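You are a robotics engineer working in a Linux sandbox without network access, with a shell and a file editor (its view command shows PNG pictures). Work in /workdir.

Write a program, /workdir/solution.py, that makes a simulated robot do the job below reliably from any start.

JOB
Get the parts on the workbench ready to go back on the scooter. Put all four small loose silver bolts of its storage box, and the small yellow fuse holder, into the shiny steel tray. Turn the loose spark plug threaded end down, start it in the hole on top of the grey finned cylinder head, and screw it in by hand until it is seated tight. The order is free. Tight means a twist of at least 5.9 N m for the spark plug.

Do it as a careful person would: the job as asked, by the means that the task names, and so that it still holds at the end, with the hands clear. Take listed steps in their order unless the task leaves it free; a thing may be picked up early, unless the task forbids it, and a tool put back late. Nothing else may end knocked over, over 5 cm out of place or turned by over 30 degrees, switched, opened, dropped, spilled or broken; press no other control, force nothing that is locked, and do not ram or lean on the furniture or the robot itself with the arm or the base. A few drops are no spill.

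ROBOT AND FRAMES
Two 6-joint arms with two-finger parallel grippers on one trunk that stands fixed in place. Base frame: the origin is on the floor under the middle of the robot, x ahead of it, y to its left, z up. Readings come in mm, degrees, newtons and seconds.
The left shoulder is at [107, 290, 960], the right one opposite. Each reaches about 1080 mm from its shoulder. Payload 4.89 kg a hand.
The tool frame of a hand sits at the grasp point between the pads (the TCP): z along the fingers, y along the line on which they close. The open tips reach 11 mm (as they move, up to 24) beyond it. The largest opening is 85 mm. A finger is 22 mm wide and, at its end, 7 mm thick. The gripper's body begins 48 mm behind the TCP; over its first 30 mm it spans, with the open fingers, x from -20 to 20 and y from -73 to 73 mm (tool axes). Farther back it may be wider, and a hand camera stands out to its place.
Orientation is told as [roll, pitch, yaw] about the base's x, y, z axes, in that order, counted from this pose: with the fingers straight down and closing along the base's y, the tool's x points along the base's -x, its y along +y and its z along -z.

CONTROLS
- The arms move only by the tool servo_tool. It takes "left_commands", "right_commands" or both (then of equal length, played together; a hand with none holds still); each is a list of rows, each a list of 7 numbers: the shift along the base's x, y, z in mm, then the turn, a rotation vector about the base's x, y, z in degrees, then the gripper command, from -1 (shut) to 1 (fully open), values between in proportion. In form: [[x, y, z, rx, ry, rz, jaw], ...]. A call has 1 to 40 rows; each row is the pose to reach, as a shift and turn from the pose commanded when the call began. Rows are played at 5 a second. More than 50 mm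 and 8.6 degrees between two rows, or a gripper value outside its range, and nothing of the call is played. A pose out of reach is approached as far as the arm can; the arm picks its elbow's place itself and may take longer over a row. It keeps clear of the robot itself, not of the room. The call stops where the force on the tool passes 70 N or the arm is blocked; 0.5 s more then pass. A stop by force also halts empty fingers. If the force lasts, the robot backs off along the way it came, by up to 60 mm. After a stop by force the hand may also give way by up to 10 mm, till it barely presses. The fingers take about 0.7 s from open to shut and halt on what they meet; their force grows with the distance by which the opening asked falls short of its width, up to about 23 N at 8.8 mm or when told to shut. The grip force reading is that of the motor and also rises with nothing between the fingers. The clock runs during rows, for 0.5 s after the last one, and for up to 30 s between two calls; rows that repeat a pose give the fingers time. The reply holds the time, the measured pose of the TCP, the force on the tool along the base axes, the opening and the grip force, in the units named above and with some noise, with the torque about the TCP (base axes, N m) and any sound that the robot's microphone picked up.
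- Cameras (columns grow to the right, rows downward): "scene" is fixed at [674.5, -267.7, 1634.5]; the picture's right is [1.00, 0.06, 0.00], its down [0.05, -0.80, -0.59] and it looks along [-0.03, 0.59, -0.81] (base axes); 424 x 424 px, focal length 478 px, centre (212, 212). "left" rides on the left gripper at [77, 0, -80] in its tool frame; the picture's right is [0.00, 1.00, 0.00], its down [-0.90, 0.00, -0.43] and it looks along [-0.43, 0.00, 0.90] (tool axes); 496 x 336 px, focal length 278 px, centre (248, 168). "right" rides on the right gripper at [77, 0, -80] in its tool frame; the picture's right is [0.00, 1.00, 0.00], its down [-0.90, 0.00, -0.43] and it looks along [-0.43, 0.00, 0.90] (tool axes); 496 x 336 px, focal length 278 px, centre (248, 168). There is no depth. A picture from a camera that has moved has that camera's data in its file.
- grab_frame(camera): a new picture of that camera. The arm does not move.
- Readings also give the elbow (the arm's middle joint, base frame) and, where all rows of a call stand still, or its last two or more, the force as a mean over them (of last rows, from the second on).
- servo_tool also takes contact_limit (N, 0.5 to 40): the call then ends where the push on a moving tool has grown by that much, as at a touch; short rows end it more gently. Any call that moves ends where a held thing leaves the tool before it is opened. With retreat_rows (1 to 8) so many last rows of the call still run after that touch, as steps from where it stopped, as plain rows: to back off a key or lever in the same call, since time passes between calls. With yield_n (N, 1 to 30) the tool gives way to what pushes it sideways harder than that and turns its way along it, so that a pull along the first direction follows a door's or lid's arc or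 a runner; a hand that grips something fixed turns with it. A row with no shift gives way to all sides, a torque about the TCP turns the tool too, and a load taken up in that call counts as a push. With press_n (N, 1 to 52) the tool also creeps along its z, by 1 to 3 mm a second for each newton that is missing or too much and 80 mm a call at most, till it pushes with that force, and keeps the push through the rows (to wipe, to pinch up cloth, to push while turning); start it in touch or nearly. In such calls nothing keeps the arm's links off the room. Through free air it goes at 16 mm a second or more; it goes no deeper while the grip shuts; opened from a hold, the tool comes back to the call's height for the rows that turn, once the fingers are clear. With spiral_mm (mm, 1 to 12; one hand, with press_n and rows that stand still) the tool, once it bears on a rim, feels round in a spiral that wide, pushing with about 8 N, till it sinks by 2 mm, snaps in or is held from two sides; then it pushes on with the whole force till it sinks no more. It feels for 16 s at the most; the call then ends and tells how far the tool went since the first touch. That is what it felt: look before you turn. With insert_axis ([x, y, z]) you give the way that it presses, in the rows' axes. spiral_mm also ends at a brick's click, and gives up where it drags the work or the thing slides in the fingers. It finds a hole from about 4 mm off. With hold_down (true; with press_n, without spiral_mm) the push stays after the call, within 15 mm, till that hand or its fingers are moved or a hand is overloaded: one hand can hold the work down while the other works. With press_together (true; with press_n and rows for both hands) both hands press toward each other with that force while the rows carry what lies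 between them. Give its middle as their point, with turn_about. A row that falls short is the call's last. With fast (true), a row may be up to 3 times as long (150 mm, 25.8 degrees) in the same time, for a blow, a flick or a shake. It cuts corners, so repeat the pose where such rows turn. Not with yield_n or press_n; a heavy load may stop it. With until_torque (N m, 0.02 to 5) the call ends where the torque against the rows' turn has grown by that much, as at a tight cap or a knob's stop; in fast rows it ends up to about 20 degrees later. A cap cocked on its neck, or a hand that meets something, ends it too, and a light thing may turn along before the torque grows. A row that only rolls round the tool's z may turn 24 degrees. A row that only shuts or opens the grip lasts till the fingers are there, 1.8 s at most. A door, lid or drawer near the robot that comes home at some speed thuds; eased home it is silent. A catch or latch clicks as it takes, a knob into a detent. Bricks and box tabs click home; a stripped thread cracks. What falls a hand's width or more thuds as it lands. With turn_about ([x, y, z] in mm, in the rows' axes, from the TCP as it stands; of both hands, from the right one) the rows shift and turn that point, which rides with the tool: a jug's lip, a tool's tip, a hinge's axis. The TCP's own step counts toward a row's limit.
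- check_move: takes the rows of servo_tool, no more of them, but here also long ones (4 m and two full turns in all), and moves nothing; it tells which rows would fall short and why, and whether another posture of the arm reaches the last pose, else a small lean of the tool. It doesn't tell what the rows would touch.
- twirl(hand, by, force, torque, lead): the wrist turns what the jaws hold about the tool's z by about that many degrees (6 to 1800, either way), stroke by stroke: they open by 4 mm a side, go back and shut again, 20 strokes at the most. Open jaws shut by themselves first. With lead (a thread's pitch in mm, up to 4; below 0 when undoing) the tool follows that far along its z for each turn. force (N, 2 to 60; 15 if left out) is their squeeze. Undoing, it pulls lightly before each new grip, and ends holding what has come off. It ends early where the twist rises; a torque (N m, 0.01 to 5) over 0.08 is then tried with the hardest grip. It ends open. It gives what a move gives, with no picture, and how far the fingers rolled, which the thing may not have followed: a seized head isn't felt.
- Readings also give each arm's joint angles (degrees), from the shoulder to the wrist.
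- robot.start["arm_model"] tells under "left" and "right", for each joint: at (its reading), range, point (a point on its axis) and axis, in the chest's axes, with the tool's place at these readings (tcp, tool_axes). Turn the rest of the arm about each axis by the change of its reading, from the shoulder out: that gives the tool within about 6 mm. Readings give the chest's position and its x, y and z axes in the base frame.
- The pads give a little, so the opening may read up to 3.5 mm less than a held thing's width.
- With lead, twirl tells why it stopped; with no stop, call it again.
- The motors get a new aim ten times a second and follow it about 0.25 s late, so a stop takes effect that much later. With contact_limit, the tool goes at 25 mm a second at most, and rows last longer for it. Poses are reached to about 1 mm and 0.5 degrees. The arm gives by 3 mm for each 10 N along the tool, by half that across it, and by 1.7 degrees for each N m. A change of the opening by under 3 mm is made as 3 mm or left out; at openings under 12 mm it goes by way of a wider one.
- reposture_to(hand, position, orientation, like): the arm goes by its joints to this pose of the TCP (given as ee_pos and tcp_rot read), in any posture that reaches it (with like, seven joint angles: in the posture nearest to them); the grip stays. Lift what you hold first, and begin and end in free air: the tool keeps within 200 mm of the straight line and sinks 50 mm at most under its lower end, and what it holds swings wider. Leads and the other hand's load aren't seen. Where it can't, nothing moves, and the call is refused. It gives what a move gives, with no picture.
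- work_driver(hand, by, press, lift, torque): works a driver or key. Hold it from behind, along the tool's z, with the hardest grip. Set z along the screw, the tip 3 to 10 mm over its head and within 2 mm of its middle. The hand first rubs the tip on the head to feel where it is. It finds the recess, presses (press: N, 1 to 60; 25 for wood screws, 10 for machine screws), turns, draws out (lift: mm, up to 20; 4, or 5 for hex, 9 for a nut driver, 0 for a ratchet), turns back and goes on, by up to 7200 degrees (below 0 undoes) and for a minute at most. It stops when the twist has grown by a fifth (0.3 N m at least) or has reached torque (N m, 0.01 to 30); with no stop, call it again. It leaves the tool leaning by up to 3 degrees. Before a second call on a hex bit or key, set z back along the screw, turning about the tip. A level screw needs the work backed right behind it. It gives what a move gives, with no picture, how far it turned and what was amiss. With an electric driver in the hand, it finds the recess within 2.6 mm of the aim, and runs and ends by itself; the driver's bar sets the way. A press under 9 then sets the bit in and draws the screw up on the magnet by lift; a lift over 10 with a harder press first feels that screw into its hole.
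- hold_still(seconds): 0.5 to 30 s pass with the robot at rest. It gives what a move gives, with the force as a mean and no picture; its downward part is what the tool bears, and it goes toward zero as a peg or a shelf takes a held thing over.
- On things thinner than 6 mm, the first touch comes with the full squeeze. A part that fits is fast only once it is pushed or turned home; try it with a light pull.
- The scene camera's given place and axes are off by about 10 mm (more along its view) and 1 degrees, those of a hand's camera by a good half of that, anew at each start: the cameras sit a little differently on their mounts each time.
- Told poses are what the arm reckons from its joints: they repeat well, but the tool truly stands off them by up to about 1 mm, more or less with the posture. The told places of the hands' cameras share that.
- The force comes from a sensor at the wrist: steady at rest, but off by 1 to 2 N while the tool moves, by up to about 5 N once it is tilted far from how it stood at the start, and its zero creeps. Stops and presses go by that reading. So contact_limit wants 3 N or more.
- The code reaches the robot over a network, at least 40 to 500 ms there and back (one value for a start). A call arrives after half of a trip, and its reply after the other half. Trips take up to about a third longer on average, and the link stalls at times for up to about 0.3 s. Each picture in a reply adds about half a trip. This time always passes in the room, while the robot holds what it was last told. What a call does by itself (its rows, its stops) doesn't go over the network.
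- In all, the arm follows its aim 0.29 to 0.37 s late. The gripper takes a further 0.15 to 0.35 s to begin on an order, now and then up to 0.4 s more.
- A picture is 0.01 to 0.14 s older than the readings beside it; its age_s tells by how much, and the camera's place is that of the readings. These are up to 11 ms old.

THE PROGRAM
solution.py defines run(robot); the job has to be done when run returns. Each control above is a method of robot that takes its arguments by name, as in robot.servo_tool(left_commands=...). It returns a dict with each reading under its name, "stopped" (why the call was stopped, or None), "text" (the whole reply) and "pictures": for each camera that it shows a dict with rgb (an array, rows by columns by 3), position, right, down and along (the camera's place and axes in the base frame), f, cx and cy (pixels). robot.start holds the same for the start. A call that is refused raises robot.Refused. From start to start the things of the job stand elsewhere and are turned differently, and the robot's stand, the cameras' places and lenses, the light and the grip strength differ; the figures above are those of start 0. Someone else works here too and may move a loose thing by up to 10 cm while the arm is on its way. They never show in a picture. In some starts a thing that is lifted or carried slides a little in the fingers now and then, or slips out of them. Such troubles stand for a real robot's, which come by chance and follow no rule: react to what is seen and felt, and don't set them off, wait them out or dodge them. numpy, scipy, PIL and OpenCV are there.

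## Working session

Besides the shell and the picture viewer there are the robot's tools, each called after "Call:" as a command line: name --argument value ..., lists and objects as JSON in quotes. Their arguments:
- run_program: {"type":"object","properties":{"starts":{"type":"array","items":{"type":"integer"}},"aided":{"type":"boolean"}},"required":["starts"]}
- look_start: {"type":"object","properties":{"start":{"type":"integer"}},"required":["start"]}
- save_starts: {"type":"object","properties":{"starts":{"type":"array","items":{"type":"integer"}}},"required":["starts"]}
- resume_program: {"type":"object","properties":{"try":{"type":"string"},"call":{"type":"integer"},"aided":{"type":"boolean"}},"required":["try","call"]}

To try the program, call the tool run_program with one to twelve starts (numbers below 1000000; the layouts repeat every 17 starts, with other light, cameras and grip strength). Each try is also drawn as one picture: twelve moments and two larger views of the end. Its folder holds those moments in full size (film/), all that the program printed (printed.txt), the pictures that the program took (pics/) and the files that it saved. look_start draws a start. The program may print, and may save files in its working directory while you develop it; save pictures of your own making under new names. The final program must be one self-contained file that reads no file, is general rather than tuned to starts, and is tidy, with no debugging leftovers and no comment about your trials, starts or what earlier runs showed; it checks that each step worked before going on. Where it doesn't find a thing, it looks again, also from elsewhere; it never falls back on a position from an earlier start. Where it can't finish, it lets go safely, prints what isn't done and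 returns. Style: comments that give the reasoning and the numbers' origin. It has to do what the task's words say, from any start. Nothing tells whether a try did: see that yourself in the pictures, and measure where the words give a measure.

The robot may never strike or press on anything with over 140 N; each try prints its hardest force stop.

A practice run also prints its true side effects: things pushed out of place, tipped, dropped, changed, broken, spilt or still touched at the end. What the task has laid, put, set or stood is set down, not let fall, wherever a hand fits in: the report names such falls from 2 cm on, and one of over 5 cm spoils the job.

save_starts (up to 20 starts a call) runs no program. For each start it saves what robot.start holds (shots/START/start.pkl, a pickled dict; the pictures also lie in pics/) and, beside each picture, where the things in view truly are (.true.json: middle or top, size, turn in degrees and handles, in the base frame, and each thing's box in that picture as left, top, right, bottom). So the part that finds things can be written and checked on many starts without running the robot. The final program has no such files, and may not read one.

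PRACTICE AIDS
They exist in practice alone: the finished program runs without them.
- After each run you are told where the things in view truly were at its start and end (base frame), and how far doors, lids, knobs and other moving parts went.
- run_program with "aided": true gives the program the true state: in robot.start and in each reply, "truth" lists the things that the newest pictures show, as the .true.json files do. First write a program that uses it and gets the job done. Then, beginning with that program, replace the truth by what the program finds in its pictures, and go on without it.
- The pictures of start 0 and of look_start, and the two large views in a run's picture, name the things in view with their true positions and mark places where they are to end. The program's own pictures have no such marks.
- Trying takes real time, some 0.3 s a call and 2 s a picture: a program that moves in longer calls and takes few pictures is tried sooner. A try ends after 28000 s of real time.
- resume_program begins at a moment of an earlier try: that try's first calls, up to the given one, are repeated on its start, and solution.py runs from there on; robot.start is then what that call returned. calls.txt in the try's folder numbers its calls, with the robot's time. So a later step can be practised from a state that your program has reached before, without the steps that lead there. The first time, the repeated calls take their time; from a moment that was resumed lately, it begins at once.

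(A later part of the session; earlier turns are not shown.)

```bash
cd /workdir && cat src/c_find.py src/d_room.py
```

```text
from b_views import *
from collections import namedtuple
from itertools import islice

Found = namedtuple("Found", "score point yaw")


class Chart:
    """A patch as the three nearest views of each spot show it. Their middle value drops glare and the arm's shadow."""

    def __init__(self, views, patch):
        self.patch = patch
        points, layers, distances = patch.points(), [], []
        for view in views:
            tones, shown = view.draw(patch, view.tones)
            layers.append(np.where(shown[..., None], tones, np.nan))
            distances.append(np.where(shown, np.linalg.norm(points - view.pose()[0], axis=-1), np.inf).astype(np.float32))
        nearest = np.argsort(distances, axis=0)[:3, ..., None]
        layers = np.sort(np.take_along_axis(np.array(layers), nearest, axis=0), axis=0)
        count = np.isfinite(layers).sum(axis=0, keepdims=True)
        middle = lambda n: np.take_along_axis(layers, np.maximum(n, 0) // 2, axis=0)[0]
        self.tones = np.nan_to_num((middle(count - 1) + middle(count)) / 2)
        self.seen = count[0, ..., 0] > 0
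        self.light, self.warmth, self.green = np.moveaxis(self.tones, -1, 0)
        # Bare metal is 0.15 to 0.3 less warm than the wood, a stain less than 0.1.
        self.grey = np.clip((-self.warmth - 0.04) / 0.14, 0, 1)
        # Yellow plastic is 0.15 to 0.5 greener than the wood, tan plastic 0.1; the dark is too noisy to tell.
        self.tint = np.clip((self.green - 0.02) / 0.07, 0, 1) * np.clip(self.light + 1.5, 0, 1)
        self.dull = 0.7 * self.grey - self.light               # steel is darker than the wood or, if it mirrors a lamp, grey
        self.rough = np.abs(self.light - blur(self.light, 3 / patch.scale))


def box(u0, u1, v0, v1=None):
    """The region from u0 to u1 along a thing's axis and, on both sides of it, out to v0 or from v0 to v1."""
    v0, v1 = (0, v0) if v1 is None else (v0, v1)
    return lambda u, v: (u >= u0) & (u <= u1) & (np.abs(v) >= v0) & (np.abs(v) <= v1)


def ring(r0, r1):
    return lambda u, v: (np.hypot(u, v) >= r0) & (np.hypot(u, v) <= r1)


def both(*regions):
    return lambda u, v: np.any([region(u, v) for region in regions], axis=0)


def left(region):
    return lambda u, v: region(u, v) & (v > 0)


def right(region):
    return lambda u, v: region(u, v) & (v < 0)


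def rim(d0, d1):
    """The band from d0 to d1 outside the tray's rim, a rectangle of 160 by 110 mm with corners of radius 20."""
    def region(u, v):
        u, v = np.abs(u) - 60, np.abs(v) - 35
        d = np.hypot(np.maximum(u, 0), np.maximum(v, 0)) + np.minimum(np.maximum(u, v), 0) - 20
        return (d >= d0) & (d <= d1)
    return region


def facing(region, du, dv, aspect=1.0):
    return lambda u, v: region(u, v) & (u * du + v * dv > aspect ** (abs(du) - abs(dv)) * np.abs(u * dv + v * du))


def inside(found, region, points):
    """Whether points lie in a region that is given in the axes of a found thing."""
    offsets, yaw = np.asarray(points)[..., :2] - found.point[:2], found.yaw or 0
    return region(offsets @ heading(yaw)[:2], offsets @ heading(yaw + 90)[:2])


SIDES = (1, 0), (-1, 0), (0, 1), (0, -1)


# A shape: its height above what it lies on, its radius, the turn after which it looks the same, and its marks.
# A mark says that a map is higher in one region than in another, typically by so much. All sizes are in mm.
Shape = namedtuple("Shape", "height radius period marks")

# u runs toward the thread: white ceramic 10 wide, copper collar, brown hexagon, dark thread that ends black.
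CERAMIC, HEXAGON, THREAD = box(-25, -3, 4.5), box(2, 14, 6), box(20, 33, 4.5)
PLUG = Shape(9, 40, 360, [("light", CERAMIC, left(box(-25, -3, 6, 10)), 0.6), ("light", CERAMIC, right(box(-25, -3, 6, 10)), 0.6),
                          ("light", CERAMIC, HEXAGON, 0.7), ("light", HEXAGON, THREAD, 0.6),
                          ("light", both(box(20, 33, 6, 10), box(34, 38, 5)), THREAD, 0.7),
                          ("warmth", box(-2, 14, 6), CERAMIC, 0.2)])
# u = 0 is the middle of the plastic body, 36 long and 18 wide; u runs from its yellow end to the metal tab.
YELLOW, TAN = box(-18, 2, 9), box(6, 18, 8)
FUSE = Shape(10, 30, 360, [("tint", YELLOW, half(box(-18, 2, 11, 16)), 1.0) for half in (left, right)]
             + [("tint", TAN, half(box(6, 18, 10, 15)), 1.0) for half in (left, right)]
             + [("tint", YELLOW, box(-25, -20, 9), 1.0), ("tint", box(12, 18, 8), box(20, 25, 8), 1.0),
                ("green", YELLOW, TAN, 0.08), ("light", box(-18, 18, 8), box(-18, 18, 11, 16), 0.15)])
TRAY = Shape(25, 105, 180, [("grey", facing(rim(-12, -1), *side, 1.45), facing(rim(2, 10), *side, 1.45), 0.8) for side in SIDES]
             + [("grey", rim(-60, -12), rim(2, 10), 0.7), ("light", rim(2, 10), rim(-12, -3), 0.6)])
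# u = 0 is the middle, 72.5 from the T bar (180 by 10) and 77.5 from the mouth of the socket (72 by 22).
SPANNER = Shape(11, 130, 360, [("grey", half(box(-77, -68, 12, 88)), half(both(box(-88, -80, 12, 88), box(-65, -57, 12, 88))), 0.7)
                               for half in (left, right)]
                + [("grey", box(-62, 2, 5), box(-62, 2, 8, 16), 0.7), ("grey", box(8, 77, 9), box(8, 77, 13, 21), 0.7),
                   ("grey", box(58, 77, 8), box(80, 100, 8), 0.7)])
# The hole, 10.5 across, is black in a boss of 26; grey fins stand round that.
HOLE = Shape(98, 46, 1, [("light", facing(ring(6, 12), *side), ring(0, 5), 0.8) for side in SIDES]
             + [("grey", facing(ring(6, 40), *side), None, 1.0) for side in SIDES] + [("rough", ring(20, 44), None, 0.2)])
# The head's board is as brown as the bench; its four bolts, 120 by 160 apart, tell how it lies. u runs along the ports.
BOARD = Shape(20, 112, 180, [("dull", lambda u, v: ring(0, 5)(abs(u) - 60, abs(v) - 80),
                              lambda u, v: ring(7, 11)(abs(u) - 60, abs(v) - 80), 0.9)])
HOLE_EDGE = Shape(98, 8, 1, [("light", facing(ring(5.3, 7), *side), facing(ring(3.5, 5.2), *side), 1.2) for side in SIDES])


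def scores(chart, shape, yaw):
    """How well the shape fits at each pixel: the geometric mean of its marks, so 1 is typical and a missing mark gives 0."""
    n = int(shape.radius / chart.patch.scale) + 1
    fine = (np.arange(3 * (2 * n + 1)) - 3 * n - 1) * chart.patch.scale / 3
    (c, s, _), x, y = heading(yaw), fine[None, :], fine[:, None]
    u, v = c * x + s * y, c * y - s * x

    def mean(region):
        if region is None:
            return 0
        cover = cv2.resize(region(u, v).astype(np.float32), (2 * n + 1,) * 2, interpolation=cv2.INTER_AREA)
        return cover / cover.sum()

    product = chart.seen * 1.0
    for name, high, low, typical in shape.marks:
        step = cv2.filter2D(getattr(chart, name), -1, mean(high) - mean(low), borderType=cv2.BORDER_CONSTANT)
        # No mark counts for much more than is typical, or a glare could make up for a weak one.
        product = product * np.tanh(np.maximum(step, 0) / typical * 0.7) / np.tanh(0.7)
    return product ** (1 / len(shape.marks))


def best_fits(chart, shape, yaws, allowed=1.0):
    """The places at which the shape fits, the best first and each a radius away from those before it."""
    best, turned, points = -1.0, 0.0, chart.patch.points()
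    for yaw in yaws:
        fit = scores(chart, shape, yaw) * allowed
        best, turned = np.maximum(fit, best), np.where(fit > best, yaw, turned)
    while True:
        peak = np.unravel_index(best.argmax(), best.shape)
        yield Found(float(best[peak]), points[peak], float(turned[peak]))
        best[np.linalg.norm(points - points[peak], axis=-1) < shape.radius] = 0


def find(views, shape, middle, half, likely=lambda points: True):
    """Searches the views for a shape that lies on the level of middle and within half of it, first coarsely, then finely."""
    scale, step = (3.0, 4.0) if shape.radius > 60 else (1.5, 10.0)
    level = middle[2] + shape.height
    patch = Patch(at(middle, level), np.add(half, shape.radius), scale)
    allowed = (np.abs(patch.points() - middle)[..., :2] <= half).all(axis=-1) & likely(patch.points())
    rough, fine = list(islice(best_fits(Chart(views, patch), shape, np.arange(0, shape.period, step), allowed), 4)), []
    for found in rough:
        if found.score >= 0.75 * rough[0].score:                # a coarse step may cost a quarter of the score
            patch = Patch(found.point, shape.radius + 4 * scale, scale / 3)
            allowed = np.linalg.norm(patch.points() - found.point, axis=-1) < 3 * scale
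            yaws = found.yaw + np.arange(-7, 8) * step / 10 if shape.period > 1 else [0]
            fine.append(next(best_fits(Chart(views, patch), shape, yaws, allowed)))
    return max(fine, key=lambda found: found.score)


def grey_spots(chart, inset):
    """Spots of a bolt's size, 14 across and 22 long, with wood all round as far as the bench goes; yaw is None if round."""
    scale, places = chart.patch.scale, chart.patch.points()
    insets, margin = inset(places), int(10 / scale)
    disc = lambda mm: cv2.getStructuringElement(cv2.MORPH_ELLIPSE, (int(mm / scale) | 1,) * 2)
    warmth = blur(np.minimum(chart.warmth, 0.05), 1.0 / scale)
    # The colour of the dark under the bench's edge is noise.
    deficit = cv2.morphologyEx(warmth, cv2.MORPH_BLACKHAT, disc(25)) * (chart.seen & ((insets > -5) | (chart.light > -0.8)))
    blobs, spots = [], []
    for least in 0.09, 0.16:                                    # the second parts a bolt from a shadow beside it
        # The flange's underside mirrors the wood and parts head and shank; closing by 5 mm joins them.
        labels, _ = ndimage.label(cv2.morphologyEx((deficit > least).astype(np.uint8), cv2.MORPH_CLOSE, disc(5)))
        for label, spans in enumerate(ndimage.find_objects(labels), 1):
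            near = tuple(slice(max(span.start - margin, 0), span.stop + margin) for span in spans)
            blobs.append((near, labels[near] == label))
    for near, blob in blobs:
        if not 60 < blob.sum() * scale ** 2 < 450:
            continue
        axes = np.linalg.eigh(np.cov(places[near][blob, :2].T))[1]
        spread = places[near][blob, :2] @ axes
        width, length = np.ptp(spread, axis=0) + scale
        gap = ndimage.distance_transform_edt(~blob) * scale
        around = (gap > 1.5) & (gap < 5) & (insets[near] > 0)
        if not (7 < width < 22 and length < 31 and around.sum() * scale ** 2 > 60 and chart.seen[near][gap < 3].all()):
            continue
        level = np.median(warmth[near][around])
        depth = level - np.percentile(warmth[near][blob], 15)
        score = min(depth / 0.18, 1) * np.mean(warmth[near][around] > level - depth / 2) ** 4
        middle = at(axes @ (spread.max(axis=0) + spread.min(axis=0)) / 2, chart.patch.middle[2])
        on_wood = level > -0.14 and np.median(chart.light[near][around]) > -1
        if on_wood and score > 0.45 and all(np.linalg.norm(spot.point - middle) > 12 for spot in spots):
            spots.append(Found(float(score), middle, bearing(axes[:, 1]) if length > 1.35 * width else None))
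    return spots


def find_bolts(views, level, inset):
    """Grey spots, each rated by the better half of the views that show its place: a part of a tall thing wanders."""
    sightings = [(view, grey_spots(Chart([view], Patch(view.lift(view.K[:2, 2], level), 420, 1.2)), inset)) for view in views]
    spots = [(np.linalg.norm(spot.point - view.pose()[0]), spot) for view, found in sightings for spot in found]
    bolts = []
    for _, spot in sorted(spots, key=lambda s: s[0]):
        near = lambda others, mm: [other.score for other in others if np.linalg.norm(other.point - spot.point) < mm]
        if not near(bolts, 13):
            votes = sorted(max(near(found, 9), default=0) for view, found in sightings
                           if view.draw(Patch(spot.point, 12, 12), view.tones)[1].any())
            # One view alone is less sure than several.
            bolts.append(spot._replace(score=sum(votes[len(votes) // 2:]) / ((len(votes) + 1) // 2 + 0.2)))
    return bolts


def sight_hole(views, guess):
    """The hole's middle: where the rays through the middle of its edge meet. Also how far they miss that point."""
    starts, rays = [], []
    for view in views:
        found = next(best_fits(Chart([view], Patch(guess, 16, 0.16)), HOLE_EDGE, [0]))
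        if found.score > 0.4:
            starts.append(view.pose()[0])
            rays.append(unit(found.point - starts[-1]))
    if len(rays) < 2:
        raise Trouble("the hole's edge is not to be seen")
    across = np.array([np.eye(3) - np.outer(ray, ray) for ray in rays])
    point = np.linalg.solve(across.sum(axis=0), np.einsum("nij,nj->i", across, starts))
    return point, np.linalg.norm(np.einsum("nij,nj->ni", across, point - starts), axis=1).max()
from c_find import *


def block(x, y, z, step):
    """Points that fill a box, at most step apart."""
    spans = [np.linspace(low, high, int(np.ceil((high - low) / step)) + 1) for low, high in (x, y, z)]
    return np.stack(np.meshgrid(*spans), axis=-1).reshape(-1, 3)


def tip_length(opening):
    """How far the finger tips reach beyond the TCP: they swing forward on an arc as they shut."""
    return np.interp(opening, [0, 30, 60, 85], [24.5, 23.5, 19, 11])


def hand_points(opening):
    """Points on the gripper, its camera and the wrist, in tool axes."""
    tip, gap = tip_length(opening), opening / 2
    # Each slice of a finger: how far behind the tip, half its width, its outer side.
    slices = (0, 11, gap + 7), (10, 11, gap + 9), (22, 11, gap + 16), (36, 14, gap + 25), (55, 20, 50 + gap / 2), (85, 20, 73)
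    finger = np.vstack([block((-half, half), (gap, outer), (tip - back,) * 2, 8 + back / 4) for back, half, outer in slices])
    camera = block((52, 102), (-27, 27), (-105, -55), 26)
    wrist = [radius * heading(angle) + z * UP for z, radius in ((-90, 42), (-150, 45), (-210, 60), (-280, 75)) for angle in range(0, 360, 30)]
    return np.vstack([finger, finger * [1, -1, 1], camera, wrist])


# What the known things take up: regions in the axes of their shapes, each with its height. The first holds all the others.
BODIES = {"head": [(box(-90, 90, 97), 0), (box(-76, 76, 96), 24), (box(-90, 90, 36), 80), (box(-56, 56, 56), 100)],
          "tray": [(rim(-60, 8), 0), (rim(-12, -5), 12), (rim(-5, 0), 26)],
          "spanner": [(both(box(-86, 86, 19), box(-86, -59, 98)), 0), (both(box(-78, 78, 11), box(-78, -67, 90)), 24)],
          "plug": [(box(-39, 39, 15), 0), (box(-33, 33, 9), 18)],
          "fuse": [(box(-24, 52, 15), 0), (box(-18, 46, 9), 14)],
          "bolt": [(ring(0, 17), 0), (ring(0, 10), 22)],
          "standing plug": [(ring(0, 12), 165)],
          "seated plug": [(ring(0, 12), 147)],
          "standing spanner": [(ring(0, 92), 256)]}


class Room:
    """How high things stand on the bench. A place is empty wherever a camera sees bare wood behind it."""

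    LEVELS = np.array([1, 8, 16, 24, 32, 44, 58, 72, 86, 100, 125, 150, 190, 260])

    def __init__(self, views, bench, marks):
        self.patch, self.bench = Patch([630, 0, bench], (480, 840), 3), bench
        self.xy = self.patch.points()[..., :2]
        standing = self.outline(Chart(views, self.patch), marks)
        self.insets, self.carved = self.distances(standing), np.zeros(standing.shape)
        # A ray that passes the bench's edge tells nothing, unless it meets a floor that looks like the wood.
        ends = [view.lift(np.dstack(np.indices(view.clear.shape)[::-1]), bench) for view in views]
        woods = [np.float32(np.dstack([wooden(view.tones), self.inset(end) > 0])) for view, end in zip(views, ends)]
        for level, above in zip(self.LEVELS, np.r_[self.LEVELS[1:], 260]):
            drawn = [view.draw(self.layer(level), wood, farthest=700) for view, wood in zip(views, woods)]
            shown = sum(ok * (wood.max(axis=-1) > 0.5) for wood, ok in drawn)
            bare = sum(ok * (wood[..., 0] > 0.5) for wood, ok in drawn)
            # Metal may mirror the wood in one view, so a third of them, or three, have to agree.
            standing = standing & (bare < np.clip(shown / 3, 1, 3))
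            if level == self.LEVELS[0]:
                standing = ndimage.binary_opening(standing & (shown > 0), np.ones((2, 2)))
            self.carved[standing] = above
        self.carved = ndimage.grey_closing(self.carved, 5)      # brown labels and the like carve narrow holes
        self.bulky = ndimage.binary_opening(self.carved > 44, iterations=4)      # wider than a bolt
        self.carved[self.flat(views) & (self.carved > 32)] = 32
        self.things, self.ways = [], None

    def layer(self, level):
        return Patch(at(self.patch.middle, self.bench + level), self.patch.half * self.patch.scale, self.patch.scale)

    def flat(self, views):
        """Where the views show one pattern on a level under 30 mm. A wide, low thing hides much wood and so seems tall."""
        patterns, agreement = [blur(view.tones[..., 0], 1) - blur(view.tones[..., 0], 4) for view in views], 0
        for level in 14, 20, 26:
            drawn, shown = map(np.array, zip(*[view.draw(self.layer(level), pattern) for view, pattern in zip(views, patterns)]))
            others = shown.sum(axis=0) - 1
            total, power = (drawn * shown).sum(axis=0), (drawn ** 2 * shown).sum(axis=0)
            # The outline is left out, and plain surfaces count for little: the foot of a tall thing would agree too.
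            weight = ndimage.binary_erosion(self.carved > level, iterations=4) & (others > 1)
            agreement = np.maximum(agreement, blur((total ** 2 - power) * weight, 7) / (blur(power * others * weight, 7) + 0.004))
        return agreement > 0.36

    def outline(self, chart, marks):
        """The bench top: the hull of the well lit wood that has marks at its level. The floor may be as brown."""
        labels, _ = ndimage.label(ndimage.binary_opening(chart.seen & wooden(chart.tones) & (chart.light > -0.4), iterations=2))
        counts = np.bincount(labels[self.cells(marks)])
        wood = np.isin(labels, np.flatnonzero(counts > len(marks) / 20)) & (labels > 0)
        hull = cv2.convexHull(np.argwhere(wood)[:, ::-1].astype(np.int32))
        return ndimage.binary_erosion(cv2.fillConvexPoly(np.zeros(wood.shape, np.uint8), hull, 1), iterations=2)

    def cells(self, points):
        pixels = np.clip(np.round(self.patch.pixel(points)).astype(int), 0, np.subtract(self.patch.size, 1))
        return pixels[..., 1], pixels[..., 0]

    def distances(self, region):
        """How far each cell lies within the region; below 0 outside it."""
        within = lambda cells: np.minimum(cv2.distanceTransform(cells.astype(np.uint8), cv2.DIST_L2, 5), 40)
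        return (within(region) - within(~region) - 0.5) * self.patch.scale

    def inset(self, points):
        """How far points lie within the bench's edge."""
        return self.insets[self.cells(points)]

    def on_top(self, points):
        return self.inset(points) > -15                         # a thing may jut out over the edge

    def put(self, kind, found):
        """Enters a known thing; its true outline replaces the carved one."""
        own = inside(found, BODIES[kind][0][0], self.xy) & (~self.bulky | (kind in ("head", "tray")))
        self.carved[own], self.bulky[own] = 0, False
        self.things.append((kind, found))
        self.ways = None

    def take(self, found):
        self.things = [thing for thing in self.things if thing[1] is not found]
        self.ways = None

    def all(self, kind):
        return [found for name, found in self.things if name == kind]

    def vacant(self, points):
        """Where a small part may lie: on the bench, and neither within a known thing nor within a bulky one."""
        taken = [inside(found, BODIES[kind][0][0], points) for kind, found in self.things if kind != "bolt"]
        return self.on_top(points) & ~self.bulky[self.cells(points)] & ~np.any(taken, axis=0)

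    def height(self):
        known = [inside(found, region, self.xy) * height for kind, found in self.things for region, height in BODIES[kind]]
        return np.max([self.carved, *known], axis=0)

    def clearance(self, points):
        """The least sideways room between the points and what stands higher than they are; below 0 inside a thing."""
        if self.ways is None:
            height = self.height()
            self.ways = np.array([self.distances(height <= level) for level in self.LEVELS])
        levels = np.maximum(np.searchsorted(self.LEVELS, points[..., 2] - self.bench, side="right") - 1, 0)
        return float(self.ways[(levels, *self.cells(points))].min())
```

```bash
cd /workdir && cat src/e_work.py src/f_parts.py
```

```text
from d_room import *
from itertools import product

CAMERA, SIGHT = np.array([77.0, 0.0, -80.0]), unit([-0.43, 0.0, 0.90])      # a hand camera's place and axis in tool axes
SHAPES = {"tray": TRAY, "spanner": SPANNER, "fuse": FUSE, "plug": PLUG}
# The least score at which a shape counts as seen. A long T-wrench looks much like the spanner.
SURE = {"head": 0.7, "tray": 0.7, "spanner": 0.9, "fuse": 0.7, "plug": 0.85}

# One way to do something: what speaks against it (in mm of room), the arm, the fingers' opening and the tool's poses.
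Option = namedtuple("Option", "cost arm opening poses")


class Workplace:
    """The two arms, of which one works while the other is parked, and what is known of the bench."""

    # The left camera's stations for a survey: x, y, the tool's yaw, and the angle by which the view slants forward.
    # They show each spot in reach three times or so; the turned ones show how high things are and the camera's errors.
    STATIONS = ((420, 430, 0, 8), (210, 200, 0, 25), (420, 130, 0, 8), (540, 130, 0, 25), (620, 260, -75, 25), (690, 150, 0, 28),
                (730, 430, 0, 28), (560, 430, 0, 25), (660, 400, 70, 25), (780, 330, 150, 5), (620, 60, 90, 20))

    def __init__(self, robot):
        self.robot = robot
        self.arms = [Arm(robot, "left"), Arm(robot, "right")]
        self.cameras = {arm: Camera() for arm in self.arms}
        self.chest = robot.start["chest position"][2]
        self.arm = self.room = self.bench = self.marks = None
        self.origin = None              # the pose at which the load was taken up
        self.fixed = {}                 # the head and what stands on it, by kind
        self.sought = dict(SHAPES)      # the loose things, but for those that are where they are to end
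        self.surveys = 0

    def see(self):
        arm = self.arm
        arm.rest()                                              # a picture is older than the readings beside it
        picture = self.robot.grab_frame(camera=arm.side)["pictures"][arm.side]
        return View(picture, self.cameras[arm], arm.width)

    def park(self, arm):
        """Beside the robot, over shoulder height and out of the other arm's way."""
        self.arm, pose = arm, ([350, np.copysign(480, arm.chain.base[1]), self.chest + 190], TOOL_DOWN)
        arm.go(*pose) if self.room is None else self.travel(*pose)
        self.arm = None

    def use(self, arm):
        if self.arm not in (None, arm):
            self.park(self.arm)
        self.arm = arm

    def nearest(self, *points):
        """The arms, first the one that has less far to reach."""
        return sorted(self.arms, key=lambda arm: max(np.linalg.norm((p - arm.chain.base)[:2]) for p in points))

    def near(self, points):
        """Whether an arm can take a thing there, with its fingers leaning out."""
        return np.min([np.linalg.norm((points - arm.chain.base)[..., :2], axis=-1) for arm in self.arms], axis=0) < 1030

    def sweep(self):
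        """Pictures of all that the arms reach, from 240 mm over the shoulders; each new sweep takes them from elsewhere."""
        views, shift = [], min(self.surveys, 1) * 50 * heading(140 * self.surveys)
        for arm in sorted(self.arms, key=lambda arm: arm is not self.arm):
            self.use(arm)
            self.park(arm)
            self.use(arm)
            arm.opening, sign = 85, np.sign(arm.chain.base[1])
            for x, y, yaw, slant in self.STATIONS:
                R = attitude(sign * yaw, (slant - 25.5) * heading(sign * yaw))
                p = [x, sign * y, self.chest + 240] + shift - R @ CAMERA
                if arm.reaches((p, R)):
                    arm.go(p, R, within=np.inf)                 # any place near the station will do
                    views.append(self.see())
        self.surveys += 1
        return views

    def survey(self):
        """Looks over the whole bench and enters in a new room what it finds."""
        if self.room is None:
            for arm in self.arms:
                self.park(arm)
        views = self.sweep()
        if self.bench is None:
            for camera in self.cameras.values():
                camera.learn_wood([view for view in views if view.camera is camera])
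            self.bench, self.marks = calibrate(views, rough_level(views, self.chest - np.arange(60, 340, 10)))
        room = self.room = Room(views, self.bench, self.marks)
        corners = room.xy[(room.insets > 0) & (np.linalg.norm(room.xy, axis=-1) < 1150)]
        middle, half = at((corners.min(axis=0) + corners.max(axis=0)) / 2, self.bench), np.ptp(corners, axis=0) / 2 + 15
        if "head" not in self.fixed:                            # it is bolted down, and the plug will hide its hole
            hole = find(views, HOLE, middle, half, room.on_top)
            if hole.score > SURE["head"]:
                self.fixed["head"] = hole._replace(yaw=find(views, BOARD, at(hole.point, self.bench), 6).yaw)
        for kind, found in self.fixed.items():
            room.put(kind, found)
        small = lambda points: room.vacant(points) & self.near(points)
        for kind, shape in self.sought.items():
            found = find(views, shape, middle, half, room.on_top if shape.radius > 60 else small)
            if found.score > SURE[kind]:
                room.put(kind, found)
        for bolt in find_bolts(views, self.bench + 9, room.inset):
            # The farther from the tray, the more likely a grey spot is the tip of some tool.
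            score = bolt.score - sum(np.linalg.norm(bolt.point - tray.point) for tray in room.all("tray")) / 2500
            if score > 0.6 and small(bolt.point):
                room.put("bolt", bolt._replace(score=score))

    def known(self, kind):
        """The surest thing of this kind in the room."""
        if not self.room.all(kind):
            raise Trouble(f"no {kind} is to be seen")
        return max(self.room.all(kind), key=lambda found: found.score)

    def fix(self, kind, point):
        """Notes a thing that stands on the head, or with None that it is gone."""
        self.room.take(self.fixed.pop(kind, None))
        if point is not None:
            self.fixed[kind] = Found(1, point, 0)
            self.room.put(kind, self.fixed[kind])

    def choose(self, options, enough=10, least=-6):
        """The best option within reach; its arm is then in use. Room counts up to enough; the map is good to about 6 mm."""
        rated = []
        for option in options:
            hand = hand_points(option.opening)
            room = min(self.room.clearance(p + hand @ R.T) for p, R in option.poses)
            if room >= least:
                rated.append((option.cost - min(room, enough), option))
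        for _, option in sorted(rated, key=lambda r: r[0]):
            if option.arm.reaches(*option.poses):
                self.use(option.arm)
                if not option.arm.hindered(*option.poses):
                    return option
        return None

    def travel(self, p, R):
        """Up, across and down, as low as is clear: what slips out then does not fall far."""
        arm, goal = self.arm, (np.asarray(p, float), R)
        points = np.vstack([hand_points(arm.opening), hand_points(arm.width)] + ([] if arm.load is None else [arm.load]))
        overs, beside = ((25, 5), 12) if arm.load is None else ((6,), 8)
        q = arm.chain.route(arm.q, (arm.p, arm.R), goal, step=100)[1]
        ends = [] if q is None else [(pose, arm.chain.ceiling(qk, *pose)) for qk, pose in ((arm.q, (arm.p, arm.R)), (q, goal))]
        best, most = None, -6
        for over, z in product(overs if ends else (), np.arange(min(arm.p[2], p[2]), self.bench + 420, 10)):
            # Where the arm is too stretched to rise any farther, it draws in by as much as it has yet to rise.
            (up, out), (down, back) = [[(at(pk, np.clip(z, pk[2], top)) + rise * (UP + unit(at(arm.chain.base - pk, 0))), Rk)
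                                        for rise in (0, max(z - top, 0))] for (pk, Rk), top in ends]
            poses = arm.path([up, out, back, down, goal], step=15)
            if poses:
                swept = np.array([pk + points @ Rk.T for leg in poses[1:4] for pk, Rk in leg]) - over * UP
                room = self.room.clearance(swept) if swept[..., 2].min() > self.bench + 8 else -np.inf
                if room > most:
                    best, most = [up, out, back, down, goal], room
                if room > beside:
                    break
        if best is None:
            raise Trouble(f"the {arm.side} arm has no clear way to {np.round(p)}")
        for pose in best:
            if np.linalg.norm(pose[0] - arm.p) > 1 or np.linalg.norm(rotvec(pose[1] @ arm.R.T)) > 0.5:
                arm.go(*pose)

    def look(self, point, distance, yaw):
        """A picture with the point in its middle, taken with the fingers open and about at this yaw."""
        arm, outward = self.arm, unit(at(point - self.arm.chain.base, 0))
        options = []
        for farther, lean, off in product((0, 50, 100), (0, 20, 35, -20), (0, 30, -30, 70, -70, 120, -120, 180)):
            R = attitude(yaw + off, lean * outward)
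            p = point - R @ ((distance + farther) * SIGHT + CAMERA)
            options.append(Option(farther / 20 + abs(lean) / 10 + abs(off) / 30, arm, 85, [(p - 25 * UP, R), (p, R)]))
        option = self.choose(options, enough=15, least=12)
        if option is None:
            raise Trouble(f"the {arm.side} arm finds no place to look at {np.round(point)}")
        self.travel(*option.poses[-1])
        if arm.width < 80:
            arm.grip(85)
        return self.see()

    def examine(self, kind, guess):
        """Finds a thing from close by, also if someone has moved it by up to 10 cm, and enters it anew."""
        arm, room = self.arm, self.room
        near, last = 200 if kind in ("bolt", "fuse", "plug") else 300, guess
        outward = bearing(guess.point - arm.chain.base)
        yaw = outward if guess.yaw is None else outward + wrap(guess.yaw - outward, 180)
        room.take(guess)
        for distance, off in (near, 0), (near + 120, 0), (near, 90), (near, -90), (near, 0):
            room.put(kind, last)
            try:
                view = self.look(last.point, distance, yaw + off)
            finally:
                room.take(last)
            if kind == "bolt":
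                spots = grey_spots(Chart([view], Patch(last.point, 135, 0.6)), room.inset)
                # One that lies where another is known to lie is that other one.
                bolts = [spot for spot in spots if room.vacant(spot.point)
                         and all(np.linalg.norm(spot.point - other.point) > 8 for other in room.all(kind))]
                found = min(bolts, key=lambda b: np.linalg.norm(b.point - last.point), default=None)
            else:
                found = find([view], SHAPES[kind], last.point - SHAPES[kind].height * UP, 115)
                found = found if found.score > SURE[kind] else None
            if found and distance == near and np.linalg.norm(found.point - last.point) < 25:
                room.put(kind, found)
                return found
            last = found or last
        raise Trouble(f"the {kind} is not to be seen near {np.round(guess.point)}")

    def pick(self, option, widths, load, deeper=0):
        """Closes the fingers at the option's pose; load is the points of the thing, in the base frame.

        The lower finger of a rolled hand rises as it closes, so the hand may then go deeper by so many mm.
        """
        self.use(option.arm)
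        arm, (p, R) = option.arm, option.poses[0]
        arm.opening = option.opening
        self.travel(p + 28 * UP, R)
        arm.go(p + 28 * UP, R, within=0.6)
        if arm.feel(p, R, step=4) and arm.p[2] > p[2] + 3:
            arm.go(p + 40 * UP, R)
            raise Trouble(f"the fingers met something {arm.p[2] - p[2]:.0f} mm over {np.round(p)}")
        if deeper:
            arm.grip(widths[1])
            arm.feel(p + deeper * R[:, 2], R, step=1)
        width = arm.grip(0)
        if not widths[0] < width < widths[1]:
            arm.grip(option.opening)
            arm.go(p + 40 * UP, R)
            raise Trouble(f"the fingers closed to {width:.0f} mm at {np.round(p)}")
        arm.load, self.origin = (load - arm.p) @ arm.R, (arm.p, arm.R)
        # Something may overhang the thing, as the head's ports do: then it is first drawn out sideways.
        points = arm.p + 3 * UP + np.vstack([hand_points(width), arm.load]) @ arm.R.T
        shifts = [np.zeros(3)] + [18 * heading(angle) for angle in range(0, 360, 30)]
        shift = max(shifts, key=lambda shift: min(self.room.clearance(points + shift), 5))
        if shift.any():
            arm.go(arm.p + 3 * UP, R)
            arm.go(arm.p + shift, R)

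    def set_down(self, p, R, early=6):
        """Lowers the load till it touches, at p or up to early mm higher, and lets go; tells whether it did."""
        arm = self.arm
        self.travel(p + 22 * UP, R)
        touched = arm.feel(p + 8 * UP, R, step=4) or arm.feel(p - 6 * UP, R)
        if not touched or arm.p[2] > p[2] + early:
            arm.go(p + 30 * UP, R)
            return False
        arm.go(arm.p + 1.5 * UP, R)                             # takes the push off, or the thing springs out
        arm.load = None
        arm.grip(arm.width + 13)
        arm.go(arm.p + 45 * UP, R)
        return True

    def let_go(self):
        """After a trouble: what the hand still holds goes back to where it lay, or else down onto what is there."""
        arm = self.arm
        if arm is None or arm.load is None:
            return
        p, R = self.origin
        try:
            if self.set_down(p, R, early=22):
                return
        except Trouble as trouble:
            print(f"While laying down: {trouble}")
        if arm.load is not None:
            arm.load = None
            arm.feel(at(arm.p, p[2] - 10), arm.R, step=4)
            arm.grip(arm.width + 13)
            arm.move(arm.p + 45 * UP, arm.R)


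def persist(work, step, *arguments, tries=5):
    """Does a step. After a trouble the hand lets go, the bench is looked over anew and the step is begun again."""
    for left in reversed(range(tries)):
        try:
            return step(work, *arguments)
        except Trouble as trouble:
            print(f"Trouble: {trouble}")
            work.let_go()
            if not left:
                raise
            work.survey()
from e_work import *

# Places in the tray's axes, far enough apart and from its walls for the open fingers. The first is for the fuse holder.
SLOTS = {"fuse": [(21, 18), (21, 0)], "bolt": [(-42, 18), (-42, -18), (42, -18), (0, -18), (-21, 0), (21, -8)]}
TRAY_FLOOR = 4


def from_above(point, R, floor):
    """The tool's place that has the shut finger tips over the point, with their lowest corner 2 mm over the floor."""
    return at(point, floor + 2 + 11 * abs(R[2, 0]) + 12 * abs(R[2, 1])) - tip_length(12) * R[:, 2]


def grips(arm, part, floor, openings, skews):
    """Ways to take a lying part from above: across it, or askew, leaning or less open where a neighbour is in the way."""
    outward = bearing(part.point - arm.chain.base)
    axis = outward if part.yaw is None else part.yaw
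    for opening, skew, back, lean in product(openings, skews, (0, 180), (0, 15, -15, 30, -30)):
        yaw = axis + skew + back
        R = attitude(yaw, lean * heading(yaw))
        cost = (openings[0] - opening) / 3 + abs(lean) / 6 + abs(wrap(yaw - outward)) / 200
        yield Option(cost + (0 if part.yaw is None else abs(skew) / 8), arm, opening, [(from_above(part.point, R, floor), R)])


def stow(work, kind, guess, slots, layout):
    """Takes one small part and sets it down in the first of the slots that is free; layout tells the tray's ends apart."""
    room, tray = work.room, work.known("tray")
    along = layout + wrap(tray.yaw - layout, 180)
    arm, part = work.arm, work.examine(kind, guess)
    room.take(part)
    if kind == "fuse":
        # It is held by its yellow half, 20 mm from its middle; the pads turn it square to them.
        spot, ahead = part._replace(point=part.point - 6 * heading(part.yaw)), 20
        option = work.choose(grips(arm, spot, work.bench, (38, 30), (0, 8, -8)))
        outline = block((-12, 52), (-9, 9), (0, 12), 10)
    else:
        spot, ahead = part, 0
        option = work.choose(grips(arm, spot, work.bench, (36, 27), range(-75, 91, 15)))
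        outline = block((-9, 9), (-9, 9), (0, 21), 10)
    if option is None:
        raise Trouble(f"the fingers have no room at the {kind}")
    axis = bearing(option.poses[0][1][:, 1]) + 90
    axis += 180 * (abs(wrap(axis - (part.yaw or 0))) > 90)
    try:
        work.pick(option, (4, 25), at(spot.point, work.bench) + outline @ turn(axis * UP).T)
    except Trouble:
        room.put(kind, part._replace(score=0.9 * guess.score))  # so the others come first
        raise
    # The part keeps its level: the tool only turns about the upright, to lay it along or across the tray.
    offset, R = work.origin[0] - at(spot.point, work.bench) - ahead * heading(axis), work.origin[1]
    # If a part that has slipped blocks all free slots, this one may lie on top of it.
    for early, (u, v) in product((6, 18), slots):
        options = []
        for yaw in (0, 180) if kind == "fuse" else (0, 90, 180, 270):
            spin = wrap(along + yaw - axis)
            place = at(tray.point + u * heading(along) + v * heading(along + 90), work.bench + TRAY_FLOOR)
            options.append(Option(abs(spin) / 100, arm, arm.width + 13, [(place + turn(spin * UP) @ offset, turn(spin * UP) @ R)]))
        option = work.choose(options)
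        if option and work.set_down(*option.poses[0], early):
            slots.remove((u, v))
            break
    else:
        raise Trouble(f"the {kind} finds no place in the tray")
    # The tray is loose too: see that it is still under the place.
    tips = option.poses[0][0] + 24 * option.poses[0][1][:, 2]
    if not inside(work.examine("tray", tray), rim(-60, -8), tips):
        raise Trouble(f"the {kind} was set down beside the tray")


def stow_all(work, kind, wanted, layout):
    """Puts so many parts of one kind into the tray; returns how many are left."""
    slots, slipped_in, troubles, vain, tray_seen = list(SLOTS[kind]), 0, 0, 0, False
    while wanted and troubles < 10 and vain < 3:
        try:
            if not (work.room.all(kind) and work.room.all("tray")):
                # What slipped out over the tray, and is not on the bench when that is looked over again, lies in the tray.
                if vain and wanted <= slipped_in and work.room.all("tray"):
                    return 0
                vain += 1
                work.survey()
                continue
            tray, part = work.known("tray"), work.known(kind)
            # There are only so many, so the least sure of the others are something else.
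            for other in sorted(work.room.all(kind), key=lambda other: -other.score)[wanted + max(vain - 1, 0):]:
                work.room.take(other)
            work.use(work.nearest(part.point, tray.point)[0])
            if not tray_seen:
                work.examine("tray", tray)
            stow(work, kind, part, slots, layout)
            wanted, vain, tray_seen = wanted - 1, 0, True
        except Trouble as trouble:
            print(f"With the {kind}: {trouble}")
            troubles, tray_seen = troubles + 1, False
            work.let_go()
            if isinstance(trouble, Lost):
                slipped_in += inside(work.known("tray"), rim(-60, 15), work.arm.p)
                vain = 1
                work.survey()
    return wanted


def tidy_up(work):
    """Puts the fuse holder into the tray, as its metal tab would pass for a bolt, and then the bolts. Returns what is not done."""
    layout = persist(work, lambda work: work.known("tray").yaw)
    left = {"fuse holder": stow_all(work, "fuse", 1, layout)}
    if not left["fuse holder"]:
        del work.sought["fuse"]
    left["bolts"] = stow_all(work, "bolt", 4, layout)
    return [f"{name} not in the tray: {count}" for name, count in left.items() if count]
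```

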